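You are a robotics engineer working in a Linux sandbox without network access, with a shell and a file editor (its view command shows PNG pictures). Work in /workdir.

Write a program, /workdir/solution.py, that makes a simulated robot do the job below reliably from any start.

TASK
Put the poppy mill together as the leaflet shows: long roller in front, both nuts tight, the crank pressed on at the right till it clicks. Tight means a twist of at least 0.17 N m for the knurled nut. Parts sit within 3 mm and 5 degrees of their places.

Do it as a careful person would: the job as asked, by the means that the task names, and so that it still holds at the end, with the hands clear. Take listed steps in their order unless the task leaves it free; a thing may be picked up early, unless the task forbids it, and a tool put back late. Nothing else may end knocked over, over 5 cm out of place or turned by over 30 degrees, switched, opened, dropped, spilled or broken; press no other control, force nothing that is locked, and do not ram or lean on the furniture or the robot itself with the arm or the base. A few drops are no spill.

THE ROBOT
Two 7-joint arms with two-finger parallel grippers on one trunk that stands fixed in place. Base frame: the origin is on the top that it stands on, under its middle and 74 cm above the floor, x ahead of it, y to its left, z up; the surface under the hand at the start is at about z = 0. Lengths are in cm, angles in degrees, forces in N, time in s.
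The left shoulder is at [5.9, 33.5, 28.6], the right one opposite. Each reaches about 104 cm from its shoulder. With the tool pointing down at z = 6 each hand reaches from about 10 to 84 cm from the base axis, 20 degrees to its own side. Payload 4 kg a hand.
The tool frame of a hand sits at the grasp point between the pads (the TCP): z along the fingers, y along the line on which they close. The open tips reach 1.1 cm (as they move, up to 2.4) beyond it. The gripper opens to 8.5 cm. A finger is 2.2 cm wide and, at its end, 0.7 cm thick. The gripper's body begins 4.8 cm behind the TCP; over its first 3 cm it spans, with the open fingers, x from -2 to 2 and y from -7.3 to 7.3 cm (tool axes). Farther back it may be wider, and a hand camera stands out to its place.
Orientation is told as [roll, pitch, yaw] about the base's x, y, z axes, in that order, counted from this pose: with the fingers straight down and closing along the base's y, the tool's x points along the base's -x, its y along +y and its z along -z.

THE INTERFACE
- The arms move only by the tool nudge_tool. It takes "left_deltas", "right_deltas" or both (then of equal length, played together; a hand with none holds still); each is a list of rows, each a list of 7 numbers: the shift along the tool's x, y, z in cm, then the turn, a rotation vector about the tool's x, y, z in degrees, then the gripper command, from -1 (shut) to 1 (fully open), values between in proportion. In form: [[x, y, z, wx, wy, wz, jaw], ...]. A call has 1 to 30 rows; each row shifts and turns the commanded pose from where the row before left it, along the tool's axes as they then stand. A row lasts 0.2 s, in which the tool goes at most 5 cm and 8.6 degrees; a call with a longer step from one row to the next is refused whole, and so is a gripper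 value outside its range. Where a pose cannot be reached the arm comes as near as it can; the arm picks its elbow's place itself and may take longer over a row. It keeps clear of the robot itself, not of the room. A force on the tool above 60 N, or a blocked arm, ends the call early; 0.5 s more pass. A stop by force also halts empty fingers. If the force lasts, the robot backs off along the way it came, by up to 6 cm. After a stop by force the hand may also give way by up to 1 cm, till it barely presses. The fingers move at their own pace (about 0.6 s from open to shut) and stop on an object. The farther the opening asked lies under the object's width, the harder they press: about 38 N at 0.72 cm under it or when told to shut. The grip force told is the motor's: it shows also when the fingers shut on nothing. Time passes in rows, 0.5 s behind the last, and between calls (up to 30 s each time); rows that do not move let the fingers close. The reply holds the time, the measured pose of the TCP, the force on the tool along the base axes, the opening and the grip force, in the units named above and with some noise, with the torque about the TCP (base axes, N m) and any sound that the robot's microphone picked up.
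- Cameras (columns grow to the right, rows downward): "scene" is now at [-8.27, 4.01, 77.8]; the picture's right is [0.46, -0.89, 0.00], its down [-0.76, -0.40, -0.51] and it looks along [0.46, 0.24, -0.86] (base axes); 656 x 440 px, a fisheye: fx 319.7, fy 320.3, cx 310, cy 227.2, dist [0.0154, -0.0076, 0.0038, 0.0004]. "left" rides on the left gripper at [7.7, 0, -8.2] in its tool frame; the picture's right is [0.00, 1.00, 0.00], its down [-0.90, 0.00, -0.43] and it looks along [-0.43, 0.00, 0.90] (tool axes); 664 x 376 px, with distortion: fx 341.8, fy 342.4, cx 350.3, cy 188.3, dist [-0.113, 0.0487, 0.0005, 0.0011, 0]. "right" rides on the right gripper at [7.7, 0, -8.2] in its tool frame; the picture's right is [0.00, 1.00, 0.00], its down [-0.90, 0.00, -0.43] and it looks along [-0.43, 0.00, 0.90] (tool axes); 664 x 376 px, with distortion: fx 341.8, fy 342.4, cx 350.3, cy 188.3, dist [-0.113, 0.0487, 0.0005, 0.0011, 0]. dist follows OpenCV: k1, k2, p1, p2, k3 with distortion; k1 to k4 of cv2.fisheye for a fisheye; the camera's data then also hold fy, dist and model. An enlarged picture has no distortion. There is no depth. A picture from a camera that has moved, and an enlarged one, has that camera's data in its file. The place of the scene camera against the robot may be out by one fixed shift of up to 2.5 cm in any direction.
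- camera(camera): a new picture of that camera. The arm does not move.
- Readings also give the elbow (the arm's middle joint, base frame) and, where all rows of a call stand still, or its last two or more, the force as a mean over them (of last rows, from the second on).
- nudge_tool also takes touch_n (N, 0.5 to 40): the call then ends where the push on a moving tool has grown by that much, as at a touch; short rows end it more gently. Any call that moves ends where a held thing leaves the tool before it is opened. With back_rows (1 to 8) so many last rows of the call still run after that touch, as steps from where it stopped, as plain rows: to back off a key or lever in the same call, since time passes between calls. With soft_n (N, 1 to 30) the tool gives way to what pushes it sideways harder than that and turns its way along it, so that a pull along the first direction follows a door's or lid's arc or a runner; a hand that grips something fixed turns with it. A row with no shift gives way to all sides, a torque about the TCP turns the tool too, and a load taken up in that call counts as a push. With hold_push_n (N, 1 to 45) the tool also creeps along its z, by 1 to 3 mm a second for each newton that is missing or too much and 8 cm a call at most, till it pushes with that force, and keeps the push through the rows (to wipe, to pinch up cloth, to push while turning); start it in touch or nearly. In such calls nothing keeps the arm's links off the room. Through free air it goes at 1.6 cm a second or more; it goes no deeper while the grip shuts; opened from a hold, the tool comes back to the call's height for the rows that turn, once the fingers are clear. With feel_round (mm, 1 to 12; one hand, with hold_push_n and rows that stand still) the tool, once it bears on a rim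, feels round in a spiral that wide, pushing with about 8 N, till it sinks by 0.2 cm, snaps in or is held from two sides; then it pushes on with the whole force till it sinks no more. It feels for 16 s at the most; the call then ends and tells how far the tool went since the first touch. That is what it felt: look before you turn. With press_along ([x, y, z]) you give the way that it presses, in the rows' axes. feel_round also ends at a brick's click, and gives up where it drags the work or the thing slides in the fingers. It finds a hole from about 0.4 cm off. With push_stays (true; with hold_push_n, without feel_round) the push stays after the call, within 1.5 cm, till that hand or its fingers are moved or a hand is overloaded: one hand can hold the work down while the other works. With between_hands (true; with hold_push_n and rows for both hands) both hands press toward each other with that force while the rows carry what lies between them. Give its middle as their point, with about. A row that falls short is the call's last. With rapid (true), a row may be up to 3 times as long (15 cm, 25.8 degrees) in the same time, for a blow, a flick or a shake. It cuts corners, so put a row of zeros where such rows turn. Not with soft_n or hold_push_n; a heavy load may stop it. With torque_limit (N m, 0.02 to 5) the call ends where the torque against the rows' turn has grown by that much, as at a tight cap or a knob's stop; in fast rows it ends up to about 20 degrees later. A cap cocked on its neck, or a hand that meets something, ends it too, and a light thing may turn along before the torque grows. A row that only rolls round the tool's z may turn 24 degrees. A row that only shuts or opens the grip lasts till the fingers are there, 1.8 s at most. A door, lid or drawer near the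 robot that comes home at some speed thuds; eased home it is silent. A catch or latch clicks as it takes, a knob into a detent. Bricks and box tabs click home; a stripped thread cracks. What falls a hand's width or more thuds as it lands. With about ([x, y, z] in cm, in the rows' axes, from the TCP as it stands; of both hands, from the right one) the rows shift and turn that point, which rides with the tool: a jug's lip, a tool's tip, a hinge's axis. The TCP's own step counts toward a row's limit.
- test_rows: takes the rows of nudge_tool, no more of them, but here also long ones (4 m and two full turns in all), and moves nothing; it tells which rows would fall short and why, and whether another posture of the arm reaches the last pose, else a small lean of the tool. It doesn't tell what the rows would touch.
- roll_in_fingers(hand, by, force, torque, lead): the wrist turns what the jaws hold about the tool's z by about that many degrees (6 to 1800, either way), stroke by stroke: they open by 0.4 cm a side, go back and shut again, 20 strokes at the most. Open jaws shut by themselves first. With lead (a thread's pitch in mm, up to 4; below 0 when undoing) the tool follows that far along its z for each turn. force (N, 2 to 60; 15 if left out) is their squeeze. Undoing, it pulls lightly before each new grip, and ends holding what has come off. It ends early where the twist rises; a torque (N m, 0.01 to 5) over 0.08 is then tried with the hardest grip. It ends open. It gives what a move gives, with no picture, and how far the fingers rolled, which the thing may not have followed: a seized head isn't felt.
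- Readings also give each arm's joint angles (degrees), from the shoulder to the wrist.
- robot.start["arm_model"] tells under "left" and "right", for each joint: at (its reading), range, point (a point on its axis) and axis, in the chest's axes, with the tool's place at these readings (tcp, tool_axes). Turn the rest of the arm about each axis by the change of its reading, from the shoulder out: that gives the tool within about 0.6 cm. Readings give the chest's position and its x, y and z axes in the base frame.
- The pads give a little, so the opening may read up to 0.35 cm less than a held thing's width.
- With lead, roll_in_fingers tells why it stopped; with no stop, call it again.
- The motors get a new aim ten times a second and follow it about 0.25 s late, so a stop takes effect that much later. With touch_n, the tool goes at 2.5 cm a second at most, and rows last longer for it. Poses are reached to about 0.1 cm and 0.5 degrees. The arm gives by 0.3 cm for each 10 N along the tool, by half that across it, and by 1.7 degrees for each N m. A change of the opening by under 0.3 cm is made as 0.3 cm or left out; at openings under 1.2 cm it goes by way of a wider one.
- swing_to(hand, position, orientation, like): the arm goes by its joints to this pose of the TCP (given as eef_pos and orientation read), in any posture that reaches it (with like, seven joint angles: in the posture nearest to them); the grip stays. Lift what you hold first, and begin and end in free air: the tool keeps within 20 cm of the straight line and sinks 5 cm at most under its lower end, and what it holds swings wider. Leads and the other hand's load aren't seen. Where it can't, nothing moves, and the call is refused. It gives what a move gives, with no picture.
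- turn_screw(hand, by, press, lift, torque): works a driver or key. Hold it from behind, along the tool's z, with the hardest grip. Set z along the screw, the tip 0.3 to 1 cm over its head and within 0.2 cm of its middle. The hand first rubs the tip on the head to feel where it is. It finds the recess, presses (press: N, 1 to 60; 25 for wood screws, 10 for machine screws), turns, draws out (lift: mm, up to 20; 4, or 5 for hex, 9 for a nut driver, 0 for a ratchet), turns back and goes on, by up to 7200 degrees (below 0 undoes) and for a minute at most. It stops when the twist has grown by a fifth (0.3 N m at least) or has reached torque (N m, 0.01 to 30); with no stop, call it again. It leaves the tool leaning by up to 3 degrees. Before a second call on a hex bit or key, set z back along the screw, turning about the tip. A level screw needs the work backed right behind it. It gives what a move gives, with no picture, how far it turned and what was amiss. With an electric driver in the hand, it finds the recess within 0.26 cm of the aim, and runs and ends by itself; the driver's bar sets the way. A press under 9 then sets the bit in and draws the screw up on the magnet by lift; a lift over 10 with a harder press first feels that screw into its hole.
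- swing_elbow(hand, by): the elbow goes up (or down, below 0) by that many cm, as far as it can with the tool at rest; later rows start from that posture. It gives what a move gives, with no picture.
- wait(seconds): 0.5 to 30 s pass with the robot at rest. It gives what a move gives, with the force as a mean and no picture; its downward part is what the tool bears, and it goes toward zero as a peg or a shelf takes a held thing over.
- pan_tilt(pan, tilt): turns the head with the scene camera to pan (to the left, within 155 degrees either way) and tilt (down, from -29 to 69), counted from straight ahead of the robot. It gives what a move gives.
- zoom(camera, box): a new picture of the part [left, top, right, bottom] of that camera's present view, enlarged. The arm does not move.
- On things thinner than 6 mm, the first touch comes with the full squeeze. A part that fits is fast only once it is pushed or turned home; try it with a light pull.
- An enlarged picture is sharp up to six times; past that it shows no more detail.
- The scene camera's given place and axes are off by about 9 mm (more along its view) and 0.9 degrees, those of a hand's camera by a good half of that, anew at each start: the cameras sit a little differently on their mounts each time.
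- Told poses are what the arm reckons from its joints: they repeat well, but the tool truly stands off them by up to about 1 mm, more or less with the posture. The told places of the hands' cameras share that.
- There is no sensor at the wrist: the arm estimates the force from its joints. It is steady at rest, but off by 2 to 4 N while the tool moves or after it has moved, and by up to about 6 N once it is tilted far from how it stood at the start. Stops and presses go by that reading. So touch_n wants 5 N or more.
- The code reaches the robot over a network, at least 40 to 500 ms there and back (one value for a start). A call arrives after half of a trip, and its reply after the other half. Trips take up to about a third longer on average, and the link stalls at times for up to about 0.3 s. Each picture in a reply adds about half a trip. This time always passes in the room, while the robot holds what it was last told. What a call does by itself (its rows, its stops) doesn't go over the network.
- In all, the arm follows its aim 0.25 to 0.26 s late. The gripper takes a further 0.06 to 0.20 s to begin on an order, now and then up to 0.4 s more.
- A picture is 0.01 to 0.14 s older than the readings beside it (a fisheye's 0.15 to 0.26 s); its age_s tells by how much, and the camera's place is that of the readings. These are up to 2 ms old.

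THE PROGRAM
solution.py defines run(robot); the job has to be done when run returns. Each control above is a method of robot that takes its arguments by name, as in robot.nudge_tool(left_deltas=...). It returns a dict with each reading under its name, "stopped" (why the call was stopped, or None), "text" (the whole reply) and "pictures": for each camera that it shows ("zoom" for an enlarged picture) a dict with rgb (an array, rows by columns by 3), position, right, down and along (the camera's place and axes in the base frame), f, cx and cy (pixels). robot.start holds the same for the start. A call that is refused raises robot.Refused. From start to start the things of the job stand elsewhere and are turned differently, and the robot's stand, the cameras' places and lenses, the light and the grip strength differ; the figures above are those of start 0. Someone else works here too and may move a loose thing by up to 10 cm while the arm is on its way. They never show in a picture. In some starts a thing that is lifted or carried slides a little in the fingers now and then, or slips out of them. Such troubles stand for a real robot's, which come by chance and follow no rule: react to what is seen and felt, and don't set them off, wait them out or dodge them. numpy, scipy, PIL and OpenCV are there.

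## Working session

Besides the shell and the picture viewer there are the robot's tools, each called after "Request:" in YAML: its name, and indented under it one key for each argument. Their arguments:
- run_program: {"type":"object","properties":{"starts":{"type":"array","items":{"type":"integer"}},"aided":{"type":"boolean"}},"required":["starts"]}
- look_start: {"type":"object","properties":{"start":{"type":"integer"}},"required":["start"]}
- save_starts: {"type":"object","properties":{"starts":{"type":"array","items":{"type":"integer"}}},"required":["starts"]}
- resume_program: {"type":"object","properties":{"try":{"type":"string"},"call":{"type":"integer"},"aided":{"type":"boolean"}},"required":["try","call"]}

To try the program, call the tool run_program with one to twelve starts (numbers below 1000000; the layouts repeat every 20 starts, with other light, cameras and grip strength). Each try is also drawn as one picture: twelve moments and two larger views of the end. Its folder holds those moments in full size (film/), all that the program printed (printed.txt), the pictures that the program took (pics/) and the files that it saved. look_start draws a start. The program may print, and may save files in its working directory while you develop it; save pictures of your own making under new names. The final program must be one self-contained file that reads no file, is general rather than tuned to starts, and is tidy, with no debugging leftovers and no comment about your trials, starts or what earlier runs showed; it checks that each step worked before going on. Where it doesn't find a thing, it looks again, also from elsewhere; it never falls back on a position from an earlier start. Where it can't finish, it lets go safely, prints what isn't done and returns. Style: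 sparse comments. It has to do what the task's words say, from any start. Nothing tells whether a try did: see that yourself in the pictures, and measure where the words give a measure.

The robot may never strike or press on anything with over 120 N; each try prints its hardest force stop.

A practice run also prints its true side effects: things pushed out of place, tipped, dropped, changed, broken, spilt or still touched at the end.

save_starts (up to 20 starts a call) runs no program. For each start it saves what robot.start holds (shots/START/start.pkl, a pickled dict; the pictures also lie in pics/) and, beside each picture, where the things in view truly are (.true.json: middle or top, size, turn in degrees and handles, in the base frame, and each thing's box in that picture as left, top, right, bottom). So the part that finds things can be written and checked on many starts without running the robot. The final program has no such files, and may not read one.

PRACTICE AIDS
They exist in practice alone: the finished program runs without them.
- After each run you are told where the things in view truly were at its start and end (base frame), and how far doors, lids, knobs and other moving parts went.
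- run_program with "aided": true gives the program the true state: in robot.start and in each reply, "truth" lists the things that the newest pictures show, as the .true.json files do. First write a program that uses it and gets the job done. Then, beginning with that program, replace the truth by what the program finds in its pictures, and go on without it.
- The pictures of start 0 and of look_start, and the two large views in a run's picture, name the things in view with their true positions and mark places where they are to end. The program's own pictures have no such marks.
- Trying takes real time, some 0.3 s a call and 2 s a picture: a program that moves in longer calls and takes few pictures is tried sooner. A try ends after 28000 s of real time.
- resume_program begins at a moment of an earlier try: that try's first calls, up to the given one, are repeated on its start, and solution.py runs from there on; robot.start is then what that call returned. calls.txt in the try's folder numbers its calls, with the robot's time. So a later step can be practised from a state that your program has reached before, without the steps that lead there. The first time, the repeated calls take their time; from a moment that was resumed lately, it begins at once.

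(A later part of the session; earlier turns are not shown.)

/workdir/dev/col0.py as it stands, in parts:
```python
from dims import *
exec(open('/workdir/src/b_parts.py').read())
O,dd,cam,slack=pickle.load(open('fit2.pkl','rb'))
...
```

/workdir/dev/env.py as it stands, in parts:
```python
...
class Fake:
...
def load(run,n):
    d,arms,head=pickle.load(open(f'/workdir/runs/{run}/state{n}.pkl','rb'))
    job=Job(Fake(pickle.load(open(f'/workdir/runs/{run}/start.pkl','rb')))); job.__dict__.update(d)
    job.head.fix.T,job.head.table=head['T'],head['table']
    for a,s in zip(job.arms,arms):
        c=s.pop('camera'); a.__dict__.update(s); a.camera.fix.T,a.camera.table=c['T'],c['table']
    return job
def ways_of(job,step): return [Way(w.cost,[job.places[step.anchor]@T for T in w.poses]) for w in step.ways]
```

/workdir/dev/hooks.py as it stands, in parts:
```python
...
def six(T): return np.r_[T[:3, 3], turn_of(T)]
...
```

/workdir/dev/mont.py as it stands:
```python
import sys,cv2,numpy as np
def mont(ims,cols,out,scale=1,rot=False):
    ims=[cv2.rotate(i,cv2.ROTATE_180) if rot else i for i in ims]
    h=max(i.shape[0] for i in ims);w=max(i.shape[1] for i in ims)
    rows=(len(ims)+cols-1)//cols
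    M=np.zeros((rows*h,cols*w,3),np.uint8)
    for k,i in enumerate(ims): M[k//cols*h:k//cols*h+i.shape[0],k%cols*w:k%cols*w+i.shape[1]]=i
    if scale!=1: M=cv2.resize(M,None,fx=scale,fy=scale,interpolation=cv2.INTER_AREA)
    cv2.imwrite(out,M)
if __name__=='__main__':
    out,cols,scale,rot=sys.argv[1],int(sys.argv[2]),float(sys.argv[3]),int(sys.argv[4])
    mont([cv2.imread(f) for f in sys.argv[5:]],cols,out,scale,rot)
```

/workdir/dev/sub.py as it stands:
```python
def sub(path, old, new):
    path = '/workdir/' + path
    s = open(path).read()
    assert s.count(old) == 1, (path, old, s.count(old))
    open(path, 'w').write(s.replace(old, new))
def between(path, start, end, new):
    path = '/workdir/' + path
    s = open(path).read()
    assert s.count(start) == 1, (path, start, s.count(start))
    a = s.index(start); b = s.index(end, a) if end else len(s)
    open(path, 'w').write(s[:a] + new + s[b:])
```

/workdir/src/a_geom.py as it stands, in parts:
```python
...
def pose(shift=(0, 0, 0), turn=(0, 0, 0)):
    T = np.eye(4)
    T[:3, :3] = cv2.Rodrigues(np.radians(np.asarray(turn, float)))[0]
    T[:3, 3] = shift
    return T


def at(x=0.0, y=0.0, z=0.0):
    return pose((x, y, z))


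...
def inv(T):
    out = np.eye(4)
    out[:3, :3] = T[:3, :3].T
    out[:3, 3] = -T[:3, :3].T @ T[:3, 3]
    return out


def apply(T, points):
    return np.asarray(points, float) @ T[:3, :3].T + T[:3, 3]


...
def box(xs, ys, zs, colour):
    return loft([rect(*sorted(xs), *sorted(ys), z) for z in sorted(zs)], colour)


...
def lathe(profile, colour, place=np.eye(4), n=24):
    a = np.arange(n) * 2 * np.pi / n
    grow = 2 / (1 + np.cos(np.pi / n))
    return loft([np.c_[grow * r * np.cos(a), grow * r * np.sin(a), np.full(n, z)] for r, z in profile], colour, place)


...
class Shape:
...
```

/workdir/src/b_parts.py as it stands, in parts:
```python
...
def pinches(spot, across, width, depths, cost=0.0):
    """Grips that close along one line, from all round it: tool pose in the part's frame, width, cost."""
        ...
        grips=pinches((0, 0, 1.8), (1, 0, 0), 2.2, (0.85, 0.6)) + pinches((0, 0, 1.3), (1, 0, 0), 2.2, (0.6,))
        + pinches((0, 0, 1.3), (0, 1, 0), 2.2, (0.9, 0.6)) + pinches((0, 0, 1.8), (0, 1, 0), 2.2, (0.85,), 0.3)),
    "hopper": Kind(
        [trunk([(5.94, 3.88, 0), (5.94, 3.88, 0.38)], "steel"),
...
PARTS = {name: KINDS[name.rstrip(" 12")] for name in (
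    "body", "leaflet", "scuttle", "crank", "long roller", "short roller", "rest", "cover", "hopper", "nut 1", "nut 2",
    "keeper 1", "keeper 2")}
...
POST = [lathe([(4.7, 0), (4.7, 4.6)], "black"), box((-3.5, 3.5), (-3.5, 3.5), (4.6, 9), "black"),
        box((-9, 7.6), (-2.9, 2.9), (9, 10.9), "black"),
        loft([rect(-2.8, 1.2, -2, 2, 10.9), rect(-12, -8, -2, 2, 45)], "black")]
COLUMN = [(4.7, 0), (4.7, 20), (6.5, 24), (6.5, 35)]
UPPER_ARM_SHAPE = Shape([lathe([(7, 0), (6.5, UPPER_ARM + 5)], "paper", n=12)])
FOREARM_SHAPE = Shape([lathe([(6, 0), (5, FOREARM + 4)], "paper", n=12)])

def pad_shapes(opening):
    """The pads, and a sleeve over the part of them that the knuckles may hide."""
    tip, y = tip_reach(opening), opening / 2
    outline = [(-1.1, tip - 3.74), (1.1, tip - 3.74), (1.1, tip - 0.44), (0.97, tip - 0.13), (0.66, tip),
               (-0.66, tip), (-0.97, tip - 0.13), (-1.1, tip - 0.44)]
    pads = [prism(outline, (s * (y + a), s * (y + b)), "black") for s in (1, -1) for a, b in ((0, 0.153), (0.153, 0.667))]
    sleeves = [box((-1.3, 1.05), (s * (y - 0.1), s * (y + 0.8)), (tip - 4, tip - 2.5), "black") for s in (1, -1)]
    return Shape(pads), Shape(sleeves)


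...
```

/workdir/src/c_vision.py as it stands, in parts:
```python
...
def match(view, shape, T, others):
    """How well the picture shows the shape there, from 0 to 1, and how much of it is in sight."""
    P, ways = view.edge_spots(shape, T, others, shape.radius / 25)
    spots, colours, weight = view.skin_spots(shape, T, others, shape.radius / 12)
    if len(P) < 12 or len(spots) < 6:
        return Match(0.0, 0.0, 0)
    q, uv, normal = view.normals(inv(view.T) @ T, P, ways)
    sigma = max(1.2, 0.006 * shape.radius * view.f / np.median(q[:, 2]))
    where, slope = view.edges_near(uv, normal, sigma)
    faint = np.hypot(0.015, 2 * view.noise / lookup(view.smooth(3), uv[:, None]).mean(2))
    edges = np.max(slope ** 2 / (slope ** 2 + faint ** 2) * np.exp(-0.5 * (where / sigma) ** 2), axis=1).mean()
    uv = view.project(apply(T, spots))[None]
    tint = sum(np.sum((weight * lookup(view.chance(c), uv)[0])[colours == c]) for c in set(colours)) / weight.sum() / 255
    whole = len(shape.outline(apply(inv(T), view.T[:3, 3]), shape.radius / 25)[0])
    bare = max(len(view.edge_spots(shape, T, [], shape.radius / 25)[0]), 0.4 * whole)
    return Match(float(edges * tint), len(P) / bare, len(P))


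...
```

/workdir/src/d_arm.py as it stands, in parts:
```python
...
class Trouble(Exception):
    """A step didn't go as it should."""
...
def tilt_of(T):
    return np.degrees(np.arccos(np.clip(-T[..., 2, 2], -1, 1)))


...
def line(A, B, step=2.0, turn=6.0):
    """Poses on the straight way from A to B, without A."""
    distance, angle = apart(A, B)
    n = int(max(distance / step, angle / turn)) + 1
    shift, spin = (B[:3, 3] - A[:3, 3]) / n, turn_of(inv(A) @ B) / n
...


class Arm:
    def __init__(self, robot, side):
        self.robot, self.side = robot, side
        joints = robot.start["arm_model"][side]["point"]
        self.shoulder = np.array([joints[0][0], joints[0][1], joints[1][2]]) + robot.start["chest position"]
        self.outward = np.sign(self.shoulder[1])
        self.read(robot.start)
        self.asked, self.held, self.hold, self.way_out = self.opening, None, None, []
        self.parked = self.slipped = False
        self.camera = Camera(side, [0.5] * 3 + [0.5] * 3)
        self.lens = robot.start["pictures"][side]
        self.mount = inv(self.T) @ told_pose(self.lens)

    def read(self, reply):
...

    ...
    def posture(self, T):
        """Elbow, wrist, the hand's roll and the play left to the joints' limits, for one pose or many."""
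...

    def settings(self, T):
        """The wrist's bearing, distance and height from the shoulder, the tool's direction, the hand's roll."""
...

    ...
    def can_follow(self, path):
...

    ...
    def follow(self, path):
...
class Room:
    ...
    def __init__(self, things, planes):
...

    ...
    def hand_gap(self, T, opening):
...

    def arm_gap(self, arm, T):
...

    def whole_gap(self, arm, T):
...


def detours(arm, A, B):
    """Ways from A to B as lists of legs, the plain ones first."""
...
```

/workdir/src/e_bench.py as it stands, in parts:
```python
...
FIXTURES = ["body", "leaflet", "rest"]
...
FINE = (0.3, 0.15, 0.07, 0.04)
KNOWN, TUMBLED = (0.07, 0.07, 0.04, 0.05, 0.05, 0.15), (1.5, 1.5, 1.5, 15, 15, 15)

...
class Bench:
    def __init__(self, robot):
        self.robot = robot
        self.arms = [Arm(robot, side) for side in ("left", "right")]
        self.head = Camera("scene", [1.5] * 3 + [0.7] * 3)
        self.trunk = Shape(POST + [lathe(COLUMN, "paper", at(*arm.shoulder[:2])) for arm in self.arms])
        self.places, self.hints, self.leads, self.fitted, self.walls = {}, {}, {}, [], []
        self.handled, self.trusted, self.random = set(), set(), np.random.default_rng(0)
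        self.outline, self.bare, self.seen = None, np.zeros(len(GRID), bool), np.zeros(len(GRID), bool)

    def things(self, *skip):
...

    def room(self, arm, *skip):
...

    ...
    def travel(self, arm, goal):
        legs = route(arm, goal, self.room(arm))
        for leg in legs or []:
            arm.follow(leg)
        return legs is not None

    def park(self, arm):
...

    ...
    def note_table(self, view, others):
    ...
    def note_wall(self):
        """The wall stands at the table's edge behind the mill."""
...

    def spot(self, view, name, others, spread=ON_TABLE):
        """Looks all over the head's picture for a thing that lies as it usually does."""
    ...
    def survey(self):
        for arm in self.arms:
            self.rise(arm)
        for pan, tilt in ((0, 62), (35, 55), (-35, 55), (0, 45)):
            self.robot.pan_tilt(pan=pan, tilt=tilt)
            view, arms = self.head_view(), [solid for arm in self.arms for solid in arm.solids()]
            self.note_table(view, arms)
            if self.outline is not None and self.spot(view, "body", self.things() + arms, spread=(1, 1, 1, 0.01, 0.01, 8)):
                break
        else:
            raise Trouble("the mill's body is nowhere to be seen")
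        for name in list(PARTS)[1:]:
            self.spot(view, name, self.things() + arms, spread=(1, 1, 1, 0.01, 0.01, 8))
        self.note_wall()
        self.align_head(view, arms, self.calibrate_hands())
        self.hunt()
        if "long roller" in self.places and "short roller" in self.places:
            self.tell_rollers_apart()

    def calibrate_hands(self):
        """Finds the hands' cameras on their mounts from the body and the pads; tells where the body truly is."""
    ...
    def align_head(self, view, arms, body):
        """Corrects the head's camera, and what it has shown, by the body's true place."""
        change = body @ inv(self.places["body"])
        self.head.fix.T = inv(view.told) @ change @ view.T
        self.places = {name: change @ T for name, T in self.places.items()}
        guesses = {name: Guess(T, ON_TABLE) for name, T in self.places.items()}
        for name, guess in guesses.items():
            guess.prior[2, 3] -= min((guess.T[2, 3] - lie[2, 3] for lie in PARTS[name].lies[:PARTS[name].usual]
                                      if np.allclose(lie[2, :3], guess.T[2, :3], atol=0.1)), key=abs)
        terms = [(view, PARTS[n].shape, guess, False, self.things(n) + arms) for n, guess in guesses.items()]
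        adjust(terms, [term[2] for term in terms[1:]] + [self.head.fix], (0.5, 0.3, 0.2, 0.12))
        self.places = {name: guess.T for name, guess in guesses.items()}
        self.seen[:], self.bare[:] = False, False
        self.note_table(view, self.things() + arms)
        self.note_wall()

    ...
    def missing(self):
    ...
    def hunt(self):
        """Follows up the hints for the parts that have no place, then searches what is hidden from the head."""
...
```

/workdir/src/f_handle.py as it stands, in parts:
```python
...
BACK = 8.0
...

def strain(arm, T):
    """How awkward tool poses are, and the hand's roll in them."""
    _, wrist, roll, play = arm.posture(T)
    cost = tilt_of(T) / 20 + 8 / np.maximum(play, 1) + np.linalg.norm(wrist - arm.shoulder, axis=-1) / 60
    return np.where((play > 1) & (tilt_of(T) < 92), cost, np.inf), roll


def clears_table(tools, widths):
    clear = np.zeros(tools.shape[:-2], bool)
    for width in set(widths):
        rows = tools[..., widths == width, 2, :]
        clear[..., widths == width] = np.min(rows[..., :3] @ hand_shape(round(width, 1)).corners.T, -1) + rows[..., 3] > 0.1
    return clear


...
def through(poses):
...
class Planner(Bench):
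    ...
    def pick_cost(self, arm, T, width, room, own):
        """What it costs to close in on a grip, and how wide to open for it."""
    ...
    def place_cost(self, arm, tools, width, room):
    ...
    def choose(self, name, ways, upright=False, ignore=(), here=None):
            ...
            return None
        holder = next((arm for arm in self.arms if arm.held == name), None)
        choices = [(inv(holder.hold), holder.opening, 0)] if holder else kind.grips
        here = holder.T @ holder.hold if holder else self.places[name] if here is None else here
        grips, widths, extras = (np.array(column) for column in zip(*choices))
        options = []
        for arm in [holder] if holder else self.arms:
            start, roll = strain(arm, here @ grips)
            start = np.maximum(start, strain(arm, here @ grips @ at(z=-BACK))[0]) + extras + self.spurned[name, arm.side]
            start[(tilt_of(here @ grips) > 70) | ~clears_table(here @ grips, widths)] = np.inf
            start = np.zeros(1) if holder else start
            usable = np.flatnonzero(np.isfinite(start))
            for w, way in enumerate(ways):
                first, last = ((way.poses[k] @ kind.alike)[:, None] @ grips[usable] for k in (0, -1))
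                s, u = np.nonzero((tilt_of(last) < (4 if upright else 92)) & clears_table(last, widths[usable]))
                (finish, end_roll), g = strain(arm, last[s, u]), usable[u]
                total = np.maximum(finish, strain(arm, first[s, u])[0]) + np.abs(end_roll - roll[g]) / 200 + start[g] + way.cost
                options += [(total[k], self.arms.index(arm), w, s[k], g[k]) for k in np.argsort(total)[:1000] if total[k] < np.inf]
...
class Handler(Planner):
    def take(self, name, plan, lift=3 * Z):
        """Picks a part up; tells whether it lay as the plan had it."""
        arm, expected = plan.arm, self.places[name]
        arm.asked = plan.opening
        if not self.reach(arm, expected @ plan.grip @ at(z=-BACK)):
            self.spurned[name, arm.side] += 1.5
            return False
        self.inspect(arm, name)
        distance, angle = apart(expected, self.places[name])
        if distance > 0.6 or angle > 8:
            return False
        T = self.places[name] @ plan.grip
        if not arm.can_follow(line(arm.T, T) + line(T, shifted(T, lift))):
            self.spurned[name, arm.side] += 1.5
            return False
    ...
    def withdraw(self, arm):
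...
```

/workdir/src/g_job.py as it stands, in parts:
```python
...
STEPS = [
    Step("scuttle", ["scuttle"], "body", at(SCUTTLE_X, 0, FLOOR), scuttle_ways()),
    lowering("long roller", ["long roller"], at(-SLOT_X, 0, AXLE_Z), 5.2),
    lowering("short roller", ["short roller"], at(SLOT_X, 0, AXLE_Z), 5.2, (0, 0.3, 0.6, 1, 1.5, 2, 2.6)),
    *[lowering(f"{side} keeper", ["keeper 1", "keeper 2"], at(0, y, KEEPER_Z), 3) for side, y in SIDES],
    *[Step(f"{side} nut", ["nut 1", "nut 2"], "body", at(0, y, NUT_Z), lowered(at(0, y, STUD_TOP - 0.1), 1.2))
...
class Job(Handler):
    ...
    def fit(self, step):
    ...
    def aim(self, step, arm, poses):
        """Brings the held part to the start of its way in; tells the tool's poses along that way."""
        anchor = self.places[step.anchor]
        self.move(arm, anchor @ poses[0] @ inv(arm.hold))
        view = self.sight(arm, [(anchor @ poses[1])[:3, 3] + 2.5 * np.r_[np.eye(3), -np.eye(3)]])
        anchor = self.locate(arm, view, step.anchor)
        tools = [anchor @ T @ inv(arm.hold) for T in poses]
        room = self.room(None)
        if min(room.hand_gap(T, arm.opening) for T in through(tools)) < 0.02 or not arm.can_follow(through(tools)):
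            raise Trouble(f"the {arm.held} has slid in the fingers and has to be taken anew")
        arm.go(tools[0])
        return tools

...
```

```bash
cd /workdir; cat > /tmp/e.py <<'E'
exec(open('/workdir/dev/sub.py').read())
sub('src/c_vision.py',"""    edges = np.max(slope ** 2 / (slope ** 2 + faint ** 2) * np.exp(-0.5 * (where / sigma) ** 2), axis=1).mean()
""","""    rarity = np.sum(normal @ np.linalg.inv(normal.T @ normal / len(P) + 0.03 * np.eye(2)) * normal, 1)
    edges = np.average(np.max(slope ** 2 / (slope ** 2 + faint ** 2) * np.exp(-0.5 * (where / sigma) ** 2), 1), weights=rarity)
""")
sub('src/b_parts.py',"COLUMN = [(4.7, 0), (4.7, 20), (6.5, 24), (6.5, 35)]\n","")
sub('src/b_parts.py',"""def pad_shapes(opening):""","""def column(x, y):
    return [lathe([(5.2, 0), (5.2, 20), (6.5, 24), (6.5, 35)], "paper", at(x, y)),
            box((x - 7.5, x), (y - 3.8, y + 3.8), (0, 14), "paper")]


def pad_shapes(opening):""")
sub('src/e_bench.py',"""Shape(POST + [lathe(COLUMN, "paper", at(*arm.shoulder[:2])) for arm in self.arms])""",
"""Shape(POST + [solid for arm in self.arms for solid in column(*arm.shoulder[:2])])""")
between('src/e_bench.py',"        for name in list(PARTS)[1:]:\n","        self.hunt()\n        if \"long roller\" in self.places and",
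"""        self.spot(view, "leaflet", self.things() + arms, ROUGHLY)
        self.note_wall()
        self.align_head(view, arms, self.calibrate_hands())
""")
sub('src/e_bench.py',"""self.things() + arms, spread=(1, 1, 1, 0.01, 0.01, 8)):""","""self.things() + arms, ROUGHLY):""")
sub('src/e_bench.py',"""KNOWN, TUMBLED = (0.07, 0.07, 0.04, 0.05, 0.05, 0.15), (1.5, 1.5, 1.5, 15, 15, 15)""",
"""KNOWN, ROUGHLY, TUMBLED = (0.07, 0.07, 0.04, 0.05, 0.05, 0.15), (1, 1, 1, 0.01, 0.01, 8), (1.5, 1.5, 1.5, 15, 15, 15)""")
sub('src/e_bench.py','''        """Corrects the head's camera, and what it has shown, by the body's true place."""''',
'''        """Corrects the head's camera by the body's true place, finds the parts, and corrects it further by them."""''')
sub('src/e_bench.py',"""        self.places = {name: change @ T for name, T in self.places.items()}
""","""        self.places = {name: change @ T for name, T in self.places.items()}
        self.note_table(view, arms)
        for name in list(PARTS)[2:]:
            self.spot(view, name, self.things() + arms, ROUGHLY)
""")
E
python3 /tmp/e.py; sed -n '/def survey/,/def calibrate_hands/p' src/e_bench.py
```

```text
    def survey(self):
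        for arm in self.arms:
            self.rise(arm)
        for pan, tilt in ((0, 62), (35, 55), (-35, 55), (0, 45)):
            self.robot.pan_tilt(pan=pan, tilt=tilt)
            view, arms = self.head_view(), [solid for arm in self.arms for solid in arm.solids()]
            self.note_table(view, arms)
            if self.outline is not None and self.spot(view, "body", self.things() + arms, ROUGHLY):
                break
        else:
            raise Trouble("the mill's body is nowhere to be seen")
        self.spot(view, "leaflet", self.things() + arms, ROUGHLY)
        self.note_wall()
        self.align_head(view, arms, self.calibrate_hands())
        self.hunt()
        if "long roller" in self.places and "short roller" in self.places:
            self.tell_rollers_apart()

    def calibrate_hands(self):
```

```bash
cd /workdir; cat > dev/sim.py <<'E'
exec(open('/workdir/dev/env.py').read())
import os,builtins
STATES={0:('018_start0',141),1:('020_start1',54),2:('020_start2',47),3:('020_start3',47),4:('020_start4',46),5:('020_start5',49)}
for run in glob.glob('/workdir/runs/02[45]_*'):
    STATES[int(run.split('start')[-1])]=(os.path.basename(run),max(int(f.split('state')[-1][:-4]) for f in glob.glob(run+'/state*.pkl')))
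EV=[]
def print(*a): EV.append(' '.join(map(str,a)))
def nudge(self,path,**o):
    self.parked=False; self.T=path[-1]; self.elbow=self.posture(self.T)[0]
    if not self.held: self.opening=self.asked if self.asked>0 else getattr(self,'_w',0)
    return {'stopped':None,'heard':'click'}
Arm.nudge=nudge
def feel(self,T,force=8.,step=.4):
    self.nudge([T]); return .6 if (force,step)==(6,.1) else 0.
Arm.feel=feel
Arm.straighten=lambda s:None
Arm.can_follow=lambda s,path: s.posture(np.array(path))[3].min()>-3
Fake.wait=lambda s,**k:None
class Sim(Job):
    drop=None
    def inspect(s,arm,name): pass
    def take(s,name,plan,lift=3*Z):
        plan.arm._w=plan.width; r=Job.take(s,name,plan,lift)
        if not r: print('untaken',name,plan.arm.side)
        elif s.drop and s.drop(s,name,plan.arm): plan.arm.slipped=True; raise Trouble('drop')
        return r
    def sight(s,arm,also=()): pass
    def locate(s,arm,view,anchor): return s.places[anchor]
    def check(s,arm,name,anchor,poses):
        s.places[name]=poses[len(poses)//2]; return inv(s.places[anchor])@s.places[name]
    def tighten(s,arm,name,place):
        s.places[name]=s.places['body']@place; arm.held=None; arm.opening=arm.asked=3.3; s.withdraw(arm); return place
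    def find_again(s):
        for arm in s.arms: s.park(arm)
        for n in s.missing(): s.places[n]=s.truth.get(n,s.leads[n][-1])
    def make_way(s,name,*a):
        t=time.time(); Job.make_way(s,name,*a); print(f'aside({name},{time.time()-t:.0f}s)')
    def lay_down(s,name,plan):
        print('lay',name,np.round(plan.poses[-1][:2,3])); Job.lay_down(s,name,plan)
def layout(k):
    job=load(*STATES[k]); job.__class__=Sim; job.truth={}
    if not hasattr(job,'random'): job.random=np.random.default_rng(0)
    job.trunk=Shape(POST+[s for arm in job.arms for s in column(*arm.shoulder[:2])])
    if k==6: job.places['keeper 2']=pose((48.3,-6.2,0),(0,0,84))
    if k==17: job.places['keeper 2']=pose((31.8,25.3,0),(0,0,9))
    return job
def play(job,first=0,last=None):
    try:
        for step in STEPS[len(job.fitted):last]: job.fit(step)
        return True
    except Trouble as e: print('FAILED',e); return False
if __name__=='__main__' and sys.argv[0].endswith('sim.py'):
  for k in map(int,sys.argv[1:]):
    job=layout(k); t=time.time(); EV.clear(); ok=play(job)
    builtins.print(k,ok,f'{time.time()-t:.0f}s',' | '.join(EV),flush=True)
E
export OMP_NUM_THREADS=1 OPENBLAS_NUM_THREADS=1; (timeout 550 python3 dev/sim.py 0 1 2 3 4 5 6 7 8 9 > /tmp/a.txt 2>&1 & timeout 550 python3 dev/sim.py 10 11 12 13 14 15 16 17 18 19 > /tmp/b.txt 2>&1; wait); cat /tmp/a.txt /tmp/b.txt | cut -c1-700
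```

```text
0 False 8s untaken nut 2 left | untaken nut 1 left | untaken nut 1 left | untaken nut 1 left | untaken nut 1 left | untaken nut 1 left | untaken nut 1 left | untaken nut 1 left | untaken nut 1 left | untaken nut 1 left | untaken nut 1 left | untaken nut 1 left | untaken nut 1 left | untaken nut 1 left | untaken nut 1 left | untaken nut 1 left | FAILED the right nut can't be fitted
1 False 375s crank: neither hand can get hold of the crank | crank: neither hand can get hold of the crank | crank: neither hand can get hold of the crank | crank: neither hand can get hold of the crank | crank: neither hand can get hold of the crank | crank: neither hand can get hold of the crank | crank: neither hand can get hold of the crank | crank: neither hand can get hold of the crank | crank: neither hand can get hold of the crank | crank: neither hand can get hold of the crank | crank: neither hand can get hold of the crank | crank: neither hand can get hold of the crank | crank: neither hand can get hold of the crank | crank: neither hand can get hold of the crank | crank: neither 
2 True 9s lay nut 2 [12. 10.] | aside(nut 2,4s)
3 True 4s 
4 True 4s 
10 True 7s 
11 True 28s lay crank [ 43. -10.] | aside(crank,15s) | lay crank [ 44. -13.] | aside(crank,9s)
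12 True 5s 
13 False 339s crank: neither hand can get hold of the crank | crank: neither hand can get hold of the crank | crank: neither hand can get hold of the crank | crank: neither hand can get hold of the crank | crank: neither hand can get hold of the crank | crank: neither hand can get hold of the crank | crank: neither hand can get hold of the crank | crank: neither hand can get hold of the crank | crank: neither hand can get hold of the crank | crank: neither hand can get hold of the crank | crank: neither hand can get hold of the crank | crank: neither hand can get hold of the crank | crank: neither hand can get hold of the crank | crank: neither hand can get hold of the crank | crank: neither
14 True 4s 
15 True 5s lay hopper [46. 20.] | aside(keeper 2,0s)
16 True 6s lay nut 2 [42. 16.] | aside(nut 2,2s)
17 True 7s lay hopper [ 40. -56.] | aside(scuttle,1s) | lay nut 2 [40. 12.] | aside(nut 2,2s)
18 False 14s scuttle: the right arm finds no clear way | lay scuttle [13. 14.] | scuttle: the right arm finds no clear way | lay scuttle [13. 14.] | scuttle: the right arm finds no clear way | lay scuttle [13. 14.] | scuttle: the right arm finds no clear way | lay scuttle [13. 14.] | scuttle: the right arm finds no clear way | lay scuttle [13. 14.] | scuttle: the right arm finds no clear way | lay scuttle [13. 14.] | scuttle: the right arm finds no clear way | lay scuttle [13. 14.] | scuttle: the right arm finds no clear way | lay scuttle [13. 14.] | scuttle: the right arm finds no clear way | lay scuttle [13. 14.] | scuttle: the right arm finds no clear way | lay scuttle [13. 14.] | scuttle
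19 True 4s 
```

```bash
cd /workdir; cat > dev/p1.py <<'E'
exec(open('/workdir/dev/sim.py').read())
import matplotlib; matplotlib.use('Agg'); import matplotlib.pyplot as plt
fig,ax=plt.subplots(4,5,figsize=(20,14))
for k,a in zip(range(20),ax.ravel()):
    job=layout(k)
    for n,T in list(job.places.items())+[('trunk',np.eye(4))]:
        P=apply(T,(job.trunk if n=='trunk' else PARTS[n].shape).cloud); a.plot(-P[:,1],P[:,0],',');
        if n!='trunk': a.text(-T[1,3],T[0,3],n[:2]+n[-1],fontsize=9)
    w=job.walls[0]; ys=np.linspace(-75,75,2)
    if abs(w[0])>.5: a.plot(-ys,-(w[3]+w[1]*ys)/w[0],'k')
    else: a.plot([(w[3]+w[0]*x)/w[1] for x in (0,90)],[0,90],'k')
    a.set_title(k); a.set_aspect('equal'); a.set_xlim(-65,65); a.set_ylim(-10,90)
plt.tight_layout(); plt.savefig('/workdir/pics/layouts.png',dpi=85)
E
python3 dev/p1.py 2>&1 | tail -3
```

```text
    import matplotlib; matplotlib.use('Agg'); import matplotlib.pyplot as plt
    ^^^^^^^^^^^^^^^^^
ModuleNotFoundError: No module named 'matplotlib'
```

```bash
cd /workdir; cat > dev/p1.py <<'E'
exec(open('/workdir/dev/sim.py').read())
def plan_view(job,title='',s=3.0,extra=()):
    im=np.full((int(100*s),int(130*s),3),255,np.uint8)
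    px=lambda P:np.c_[(65-P[:,1])*s,(90-P[:,0])*s].astype(np.int32)
    rng=np.random.default_rng(3)
    for n,T in list(job.places.items())+[('trunk',np.eye(4))]:
        P=apply(T,(job.trunk if n=='trunk' else PARTS[n].shape).cloud); u=px(P); u=u[(u>=0).all(1)&(u<im.shape[1::-1]).all(1)]
        im[u[:,1],u[:,0]]=(170,170,170) if n in FIXTURES+['trunk'] else rng.integers(0,200,3)
        if n not in FIXTURES+['trunk']: cv2.putText(im,n[:2]+n[-1],tuple(map(int,px(T[None,:3,3])[0])),0,.38,(0,0,0),1,cv2.LINE_AA)
    w=np.array(job.walls[0]); p=-w[3]*w[:3]; d=np.cross(Z,w[:3])*200
    cv2.line(im,*[tuple(map(int,q)) for q in px(np.array([p-d,p+d]))],(0,0,0))
    for P in extra: cv2.polylines(im,[px(P)],False,(0,0,255))
    cv2.putText(im,str(title),(5,18),0,.6,(0,0,255),2); im[-1]=0; im[:,-1]=0
    return im
if sys.argv[0].endswith('p1.py'):
    ims=[plan_view(layout(k),k) for k in range(20)]
    cv2.imwrite('/workdir/pics/layouts.png',np.vstack([np.hstack(ims[i:i+5]) for i in range(0,20,5)]))
E
python3 dev/p1.py 2>&1 | tail -3
```

```text
(no output)
```

View /workdir/pics/layouts.png

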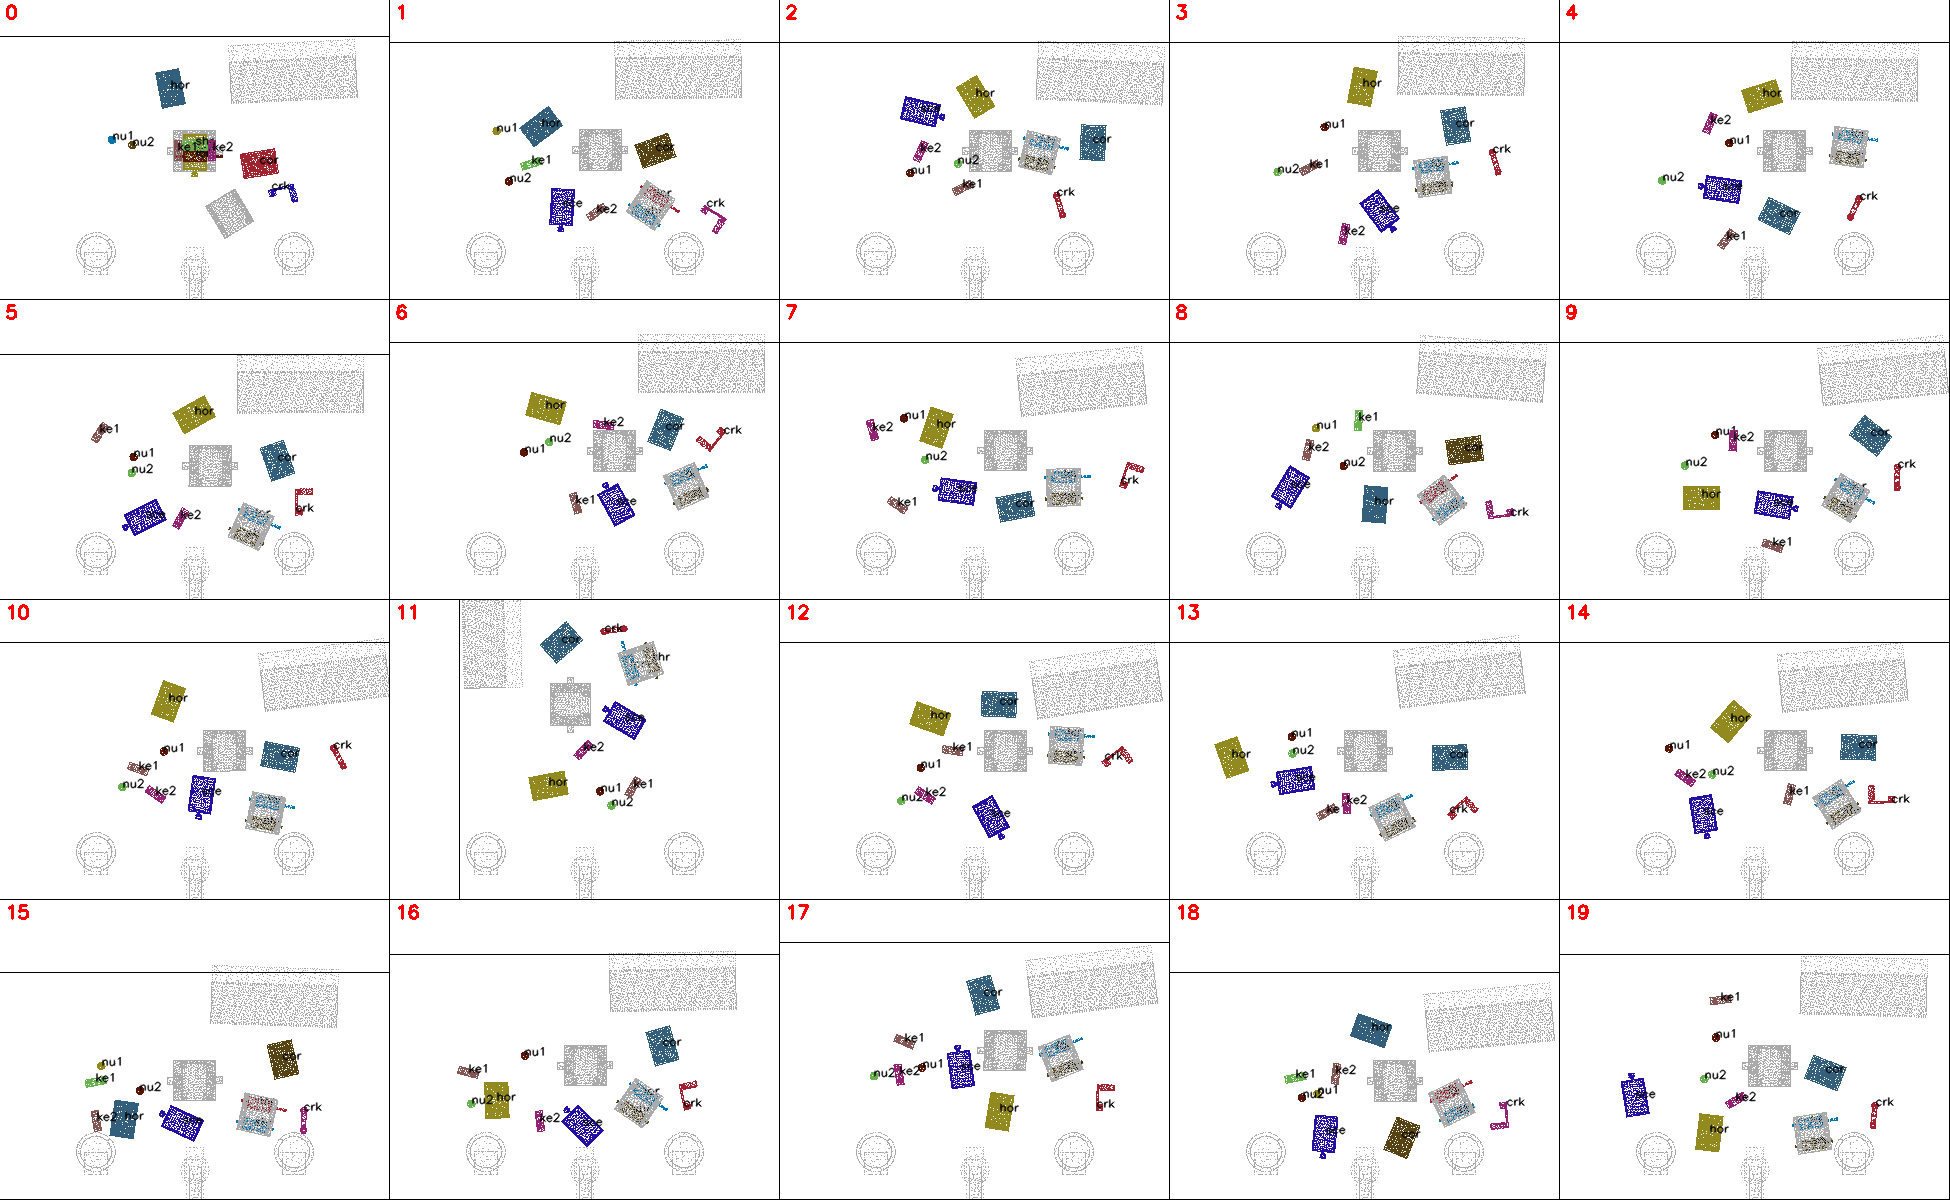

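```bash
cd /workdir; cat > dev/p2.py <<'E'
exec(open('/workdir/dev/sim.py').read())
P=builtins.print
for k in (1,13,12,7):
    job=layout(k); play(job,last=7); name='crank'; here=job.places[name]
    P(k,six(here),here[2], apply(here,PARTS[name].shape.verts)[:,2].min())
    kind=PARTS[name]; grips,widths,ex=(np.array(c) for c in zip(*kind.grips)); room=job.room(None,name); own=apply(here,kind.shape.cloud)
    for arm in job.arms:
        st,roll=strain(arm,here@grips); ok=np.isfinite(st)&(tilt_of(here@grips)<=70); ct=clears_table(here@grips,widths)
        pc=[job.pick_cost(arm,here@grips[g],widths[g],room,own)[0] for g in np.flatnonzero(ok&ct)]
        P('  ',arm.side,ok.sum(),(ok&ct).sum(),np.isfinite(pc).sum())
E
python3 dev/p2.py
```

```text
1 [ 21.01 -40.64   1.    50.42 -91.29 -92.9 ] [-0.    1.    0.02  1.  ] -0.08818464743002508
   left 24 8 0
   right 9 1 0
13 [ 19.22 -28.29   1.08  83.59 -36.14 -36.77] [-0.    1.    0.02  1.08] -0.00249323996447548
   left 36 18 0
   right 9 2 0
12 [ 36.7  -43.16   1.08  81.94 -41.18 -41.9 ] [-0.    1.    0.02  1.08] -0.005882563748412339
   left 0 0 0
   right 36 18 7
7 [ 28.8  -48.51   1.08  88.15 -14.4  -14.65] [0.   1.   0.02 1.08] -0.0084159966805617
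   left 12 0 0
   right 36 18 7
```

```bash
cd /workdir; cat > dev/p2.py <<'E'
exec(open('/workdir/dev/sim.py').read())
P=builtins.print
def why(job,arm,goal):
    room=job.room(arm)
    for nm,T in (('start',arm.T),('goal',goal)): P(nm,six(T),'tilt',round(tilt_of(T)),'settings',arm.settings(T),'play',arm.posture(T)[3].round(),'gaps',round(room.hand_gap(T,max(arm.asked,arm.opening)),2),round(room.arm_gap(arm,T),2),round(room.whole_gap(arm,T),2))
    ends = [(T, 0.6 * room.whole_gap(arm, T) - 0.05, min(0, arm.posture(T)[3] - 1)) for T in (arm.T, goal)]
    for i,legs in enumerate(itertools.islice(detours(arm,arm.T,goal),18)):
        path=sum(legs,[]); pl=arm.posture(np.array(path))[3]
        needs = [min([2.2] + [gap + 0.15 * np.linalg.norm(T[:2, 3] - E[:2, 3]) + 0.02 * abs(T[2, 3] - E[2, 3]) for E, gap, _ in ends]) for T in path]
        g=np.array([room.whole_gap(arm,T) for T in path])-needs; k=np.argmin(g)
        P(i,len(path),'play',pl.min().round(),pl.argmin(),'gap',g[k].round(2),k,path[k][:3,3],'hand',round(room.hand_gap(path[k],arm.opening),2),'arm',round(room.arm_gap(arm,path[k]),2))
_t=Bench.travel
def travel(s,arm,goal):
    r=_t(s,arm,goal)
    if not r and goal[2,3]<35: why(s,arm,goal); raise SystemExit
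    return r
Bench.travel=travel
play(layout(int(sys.argv[1])))
E
python3 dev/p2.py 0; python3 dev/p2.py 18
```

```text
start [ 25.9   52.87  41.08 133.23 120.81   0.21] tilt 0 settings [  0.79  28.05  72.03   0.    -0.    -1.   140.72] play -29.0 gaps 3.0 3.0 3.0
goal [ 41.65  20.85  10.79 131.69 122.71  -0.  ] tilt 0 settings [-0.33 37.66 41.74  0.   -0.   -1.   75.23] play 30.0 gaps 3.0 3.0 3.0
0 14 play -26.0 0 gap 0.8 1 [30.19 50.06 36.43] hand 3.0 arm 3.0
1 16 play -29.0 0 gap 0.8 2 [30.2  50.05 36.6 ] hand 3.0 arm 3.0
2 17 play -29.0 0 gap 0.8 1 [28.3  51.44 39.13] hand 3.0 arm 3.0
3 18 play -29.0 0 gap 0.8 1 [28.53 51.28 39.49] hand 3.0 arm 3.0
4 20 play -29.0 0 gap 0.8 1 [28.57 51.26 40.04] hand 3.0 arm 3.0
5 21 play -29.0 0 gap 0.8 1 [28.83 51.08 40.55] hand 3.0 arm 3.0
6 23 play -28.0 0 gap 0.8 1 [28.83 51.07 42.  ] hand 3.0 arm 3.0
7 27 play -28.0 0 gap 0.8 3 [28.83 51.07 48.  ] hand 3.0 arm 3.0
8 20 play -28.0 0 gap 0.8 3 [28.07 51.58 46.74] hand 3.0 arm 3.0
9 20 play -28.0 0 gap 0.8 3 [28.07 51.58 46.74] hand 3.0 arm 3.0
10 21 play -28.0 0 gap 0.8 3 [28.27 51.45 46.97] hand 3.0 arm 3.0
11 23 play -28.0 0 gap 0.8 3 [28.3  51.43 47.45] hand 3.0 arm 3.0
12 24 play -28.0 0 gap 0.8 3 [28.53 51.27 47.85] hand 3.0 arm 3.0
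13 26 play -28.0 0 gap 0.8 3 [28.56 51.25 48.41] hand 3.0 arm 3.0
14 27 play -28.0 0 gap 0.8 3 [28.81 51.08 48.97] hand 3.0 arm 3.0
15 35 play -28.0 0 gap 0.8 3 [28.3  51.86 46.88] hand 3.0 arm 3.0
16 25 play -29.0 0 gap 0.8 2 [30.98 51.   37.51] hand 3.0 arm 3.0
17 33 play -29.0 0 gap 0.8 1 [27.51 55.58 40.96] hand 3.0 arm 3.0
start [   6.31   13.88    9.47 -133.21 -121.05   -0.  ] tilt 0 settings [  1.56  46.87  40.42   0.     0.    -1.   185.09] play 37.0 gaps 3.0 3.0 3.0
goal [  9.   -10.02  11.31 127.2  127.35  -0.  ] tilt 0 settings [  1.44  23.16  42.26  -0.    -0.    -1.   172.5 ] play 4.0 gaps 3.0 3.0 1.39
0 7 play 4.0 6 gap -2.2 2 [ 8.17  3.72 10.25] hand 0.0 arm 3.0
1 9 play 4.0 8 gap -2.2 3 [ 8.17  3.72 12.  ] hand 0.0 arm 3.0
2 13 play -13.0 9 gap -1.47 5 [ 8.17  3.72 18.  ] hand 2.7 arm 3.0
3 17 play -32.0 11 gap 0.18 3 [ 6.31 13.88 21.09] hand 2.16 arm 3.0
4 21 play -43.0 13 gap 0.17 3 [ 6.31 13.88 21.2 ] hand 2.16 arm 3.0
5 25 play -48.0 15 gap 0.17 3 [ 6.31 13.88 21.26] hand 2.16 arm 3.0
6 29 play -49.0 18 gap 0.17 3 [ 6.31 13.88 21.3 ] hand 2.16 arm 3.0
7 33 play -49.0 22 gap 0.17 3 [ 6.31 13.88 21.32] hand 2.16 arm 3.0
8 13 play -18.0 9 gap -1.43 4 [ 7.67  7.13 17.99] hand 3.0 arm 3.0
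9 13 play -18.0 9 gap -1.09 4 [ 7.67  7.13 18.37] hand 3.0 arm 3.0
10 17 play -32.0 11 gap 0.18 3 [ 6.31 13.88 21.09] hand 2.16 arm 3.0
11 21 play -43.0 13 gap 0.17 3 [ 6.31 13.88 21.2 ] hand 2.16 arm 3.0
12 25 play -48.0 15 gap 0.17 3 [ 6.31 13.88 21.26] hand 2.16 arm 3.0
13 29 play -49.0 18 gap 0.17 3 [ 6.31 13.88 21.3 ] hand 2.16 arm 3.0
14 33 play -49.0 22 gap 0.17 3 [ 6.31 13.88 21.32] hand 2.16 arm 3.0
15 36 play -49.0 25 gap 0.17 3 [ 6.31 13.88 21.2 ] hand 2.16 arm 3.0
16 22 play -48.0 12 gap 0.61 21 [  9.   -10.02  11.31] hand 3.0 arm 3.0
17 38 play -48.0 28 gap -2.2 23 [-1.9   3.34 37.89] hand 0.0 arm 3.0
```

```bash
cd /workdir; cat > /tmp/e.py <<'E'
exec(open('/workdir/dev/sub.py').read())
sub('src/b_parts.py',"""pinches((0, 0, 1.8), (0, 1, 0), 2.2, (0.85,), 0.3)),""","""pinches((0, 0, 1.8), (0, 1, 0), 2.2, (0.85,), 0.3)
        + pinches((3.5, 0, 0.28), (0, 0, 1), 0.52, (0.6, 0.3), 1)),""")
sub('src/d_arm.py',"""        self.parked = self.slipped = False
""","""        self.parked, self.slipped, self.failed = False, False, []
""")
sub('src/e_bench.py',"""        for leg in legs or []:
            arm.follow(leg)
        return legs is not None
""","""        if legs is None:
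            arm.failed.append(goal)
            return False
        for leg in legs:
            arm.follow(leg)
        return True
""")
between('src/f_handle.py','def strain(','def clears_table','''def strain(arm, T):
    """How awkward tool poses are, and the hand's roll in them. Poses like those that failed count as more so."""
    _, wrist, roll, play = arm.posture(T)
    cost = tilt_of(T) / 20 + 8 / np.maximum(play, 1) + np.linalg.norm(wrist - arm.shoulder, axis=-1) / 60
    cost += np.maximum(-arm.posture(at(z=10) @ T)[3], 0) / 10
    doubt = sum(np.exp(-np.sum((T - F) ** 2 * [1.4, 1.4, 1.4, 0.01], (-2, -1))) for F in arm.failed)
    return np.where((play > 1) & (tilt_of(T) < 92) & (doubt < 2.5), cost + 2 * doubt, np.inf), roll


''')
sub('src/f_handle.py',"""    def __init__(self, robot):
        super().__init__(robot)
        self.spurned = collections.defaultdict(float)

""","")
sub('src/f_handle.py'," + extras + self.spurned[name, arm.side]\n"," + extras\n")
sub('src/f_handle.py',"""at(z=-BACK)):
            self.spurned[name, arm.side] += 1.5
""","""at(z=-BACK)):
""")
sub('src/f_handle.py',"""            self.spurned[name, arm.side] += 1.5
""","""            arm.failed.append(T)
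""")
sub('src/g_job.py',"""            self.spurned[name, arm.side] += 1
""","""            arm.failed.append(tools[0])
""")
sub('src/g_job.py',"""not arm.can_follow(through(tools)):
""","""not arm.can_follow(through(tools)):
            arm.failed.append(tools[0])
""")
sub('dev/sim.py',".min()>-3",".min()>min(-3,s.posture(s.T)[3]-2)")
sub('dev/sim.py',"    if k==6:","    for arm in job.arms: arm.failed=[]\n    if k==6:")
E
python3 /tmp/e.py; export OMP_NUM_THREADS=1 OPENBLAS_NUM_THREADS=1; (timeout 550 python3 dev/sim.py 0 1 2 3 4 5 6 7 8 9 > /tmp/a.txt 2>&1 & timeout 550 python3 dev/sim.py 10 11 12 13 14 15 16 17 18 19 > /tmp/b.txt 2>&1; wait); cat /tmp/a.txt /tmp/b.txt | cut -c1-500
```

```text
0 True 2s 
1 True 14s lay crank [ 45. -38.] | aside(crank,9s)
2 True 13s lay nut 2 [12. 10.] | aside(nut 2,5s)
3 True 6s 
4 True 7s 
5 True 24s scuttle: the right arm finds no clear way | lay scuttle [21. 17.] | lay crank [38. 15.] | aside(crank,15s)
6 True 29s lay scuttle [45. 35.] | aside(scuttle,21s)
7 True 4s 
8 True 5s lay hopper [20.  8.] | aside(scuttle,0s)
9 True 5s 
10 True 5s 
11 True 58s lay crank [ 43. -10.] | aside(crank,37s) | lay crank [ 44. -13.] | aside(crank,17s)
12 True 5s 
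13 True 20s lay crank [41. 25.] | aside(crank,14s)
14 True 5s 
15 True 5s lay hopper [46. 20.] | aside(keeper 2,0s)
16 True 6s lay nut 2 [42. 16.] | aside(nut 2,2s)
17 True 7s lay hopper [46. 42.] | aside(scuttle,1s) | lay nut 2 [40. 12.] | aside(nut 2,2s)
18 True 35s scuttle: the right arm finds no clear way | lay scuttle [13. 14.] | scuttle: the right arm finds no clear way | lay scuttle [13. 14.] | scuttle: the right arm finds no clear way | lay scuttle [13. 14.] | lay scuttle [49. 20.] | aside(scuttle,22s)
19 True 6s 
```

```bash
cd /workdir; python3 dev/p2.py 5 | head -20;  cat > dev/p3.py <<'E'
exec(open('/workdir/dev/sim.py').read())
P=builtins.print
job=layout(18); step=STEPS[0]; ways=ways_of(job,step); name='scuttle'; kind=PARTS[name]; here=job.places[name]
P(six(here),six(job.places['body']))
grips,widths,ex=(np.array(c) for c in zip(*kind.grips)); room=job.room(None,name); own=apply(here,kind.shape.cloud)
for arm in job.arms:
  for g in range(len(grips)):
    w=ways[0]; tools=[T@grips[g] for T in w.poses]
    st=max(strain(arm,tools[0])[0],strain(arm,tools[-1])[0])
    if tilt_of(tools[0])<92 and clears_table(np.array([tools[-1]]),widths[g:g+1])[0]:
        pc=min(job.place_cost(arm,[T@grips[g] for T in w.poses],widths[g],room) for w in ways)
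        if np.isfinite(pc): P(arm.side,g,grips[g][:3,3],grips[g][:3,2],grips[g][:3,0],'put',np.round(st,1),round(pc,1),'roll',arm.posture(tools[0])[2].round(),'pick',strain(arm,here@grips[g]),job.pick_cost(arm,here@grips[g],widths[g],room,own))
E
python3 dev/p3.py
```

```text
start [  14.95   21.76    9.47 -175.09  -41.75   -0.  ] tilt 0 settings [  1.41  55.49  40.42   0.     0.    -1.   233.9 ] play 47.0 gaps 1.81 1.32 1.32
goal [ 13.99  -4.98   8.41 127.38 127.18  -0.  ] tilt 0 settings [  1.29  29.14  39.36  -0.    -0.    -1.   164.18] play 17.0 gaps 1.11 3.0 1.11
0 9 play 17.0 8 gap -2.17 4 [15.16  6.81  8.88] hand 3.0 arm 3.0
1 12 play 17.0 11 gap -0.95 6 [14.98  3.84 12.  ] hand 3.0 arm 3.0
2 16 play 10.0 11 gap -1.06 8 [14.98  3.84 18.  ] hand 3.0 arm 3.0
3 20 play -7.0 13 gap -1.03 4 [14.95 21.76 24.  ] hand 0.0 arm 1.67
4 24 play -18.0 15 gap -1.15 6 [14.95 21.76 30.  ] hand 0.0 arm 1.84
5 28 play -23.0 17 gap -1.21 8 [14.95 21.76 36.  ] hand 0.06 arm 2.13
6 32 play -24.0 20 gap -1.28 9 [14.95 21.76 39.04] hand 0.06 arm 2.34
7 36 play -24.0 24 gap -1.28 9 [14.95 21.76 39.11] hand 0.06 arm 2.34
8 15 play 15.0 11 gap -1.04 8 [14.98  3.84 16.77] hand 3.0 arm 3.0
9 16 play 10.0 11 gap -1.06 8 [14.98  3.84 18.  ] hand 3.0 arm 3.0
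10 20 play -7.0 13 gap -1.03 4 [14.95 21.76 24.  ] hand 0.0 arm 1.67
11 24 play -18.0 15 gap -1.15 6 [14.95 21.76 30.  ] hand 0.0 arm 1.84
12 28 play -23.0 17 gap -1.21 8 [14.95 21.76 36.  ] hand 0.06 arm 2.13
13 32 play -24.0 20 gap -1.28 9 [14.95 21.76 39.04] hand 0.06 arm 2.34
14 36 play -24.0 24 gap -1.28 9 [14.95 21.76 39.11] hand 0.06 arm 2.34
15 40 play -24.0 28 gap -1.15 6 [14.95 21.76 30.  ] hand 0.0 arm 1.84
16 23 play -23.0 12 gap 0.42 5 [16.95 10.5  19.97] hand 3.0 arm 3.0
17 38 play -23.0 27 gap -3.69 4 [ 4.54 22.77 18.55] hand 0.0 arm -1.49
[12.06 13.33  0.    0.   -0.   -5.48] [ 29.77 -10.     0.    -0.     0.     0.07]
left 6 [-5.77  0.    6.46] [ 0. -0. -1.] [ 0.  1. -0.] put inf 0.0 roll 4.0 pick (array(inf), np.float64(6.407900195553637)) (0.5438734054565426, np.float64(2.6500000000000004))
left 30 [-5.77  0.    6.46] [ 0. -0. -1.] [ 0. -1.  0.] put 1.0 0.0 roll 184.0 pick (array(inf), np.float64(186.40790019555362)) (0.5438734054565426, np.float64(2.6500000000000004))
right 6 [-5.77  0.    6.46] [ 0. -0. -1.] [ 0.  1. -0.] put inf 0.0 roll 173.0 pick (array(1.04), np.float64(185.0943831303352)) (0.5438734054565426, np.float64(2.6500000000000004))
right 30 [-5.77  0.    6.46] [ 0. -0. -1.] [ 0. -1.  0.] put inf 0.0 roll 353.0 pick (array(inf), np.float64(5.094383130335189)) (0.5438734054565426, np.float64(2.6500000000000004))
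```

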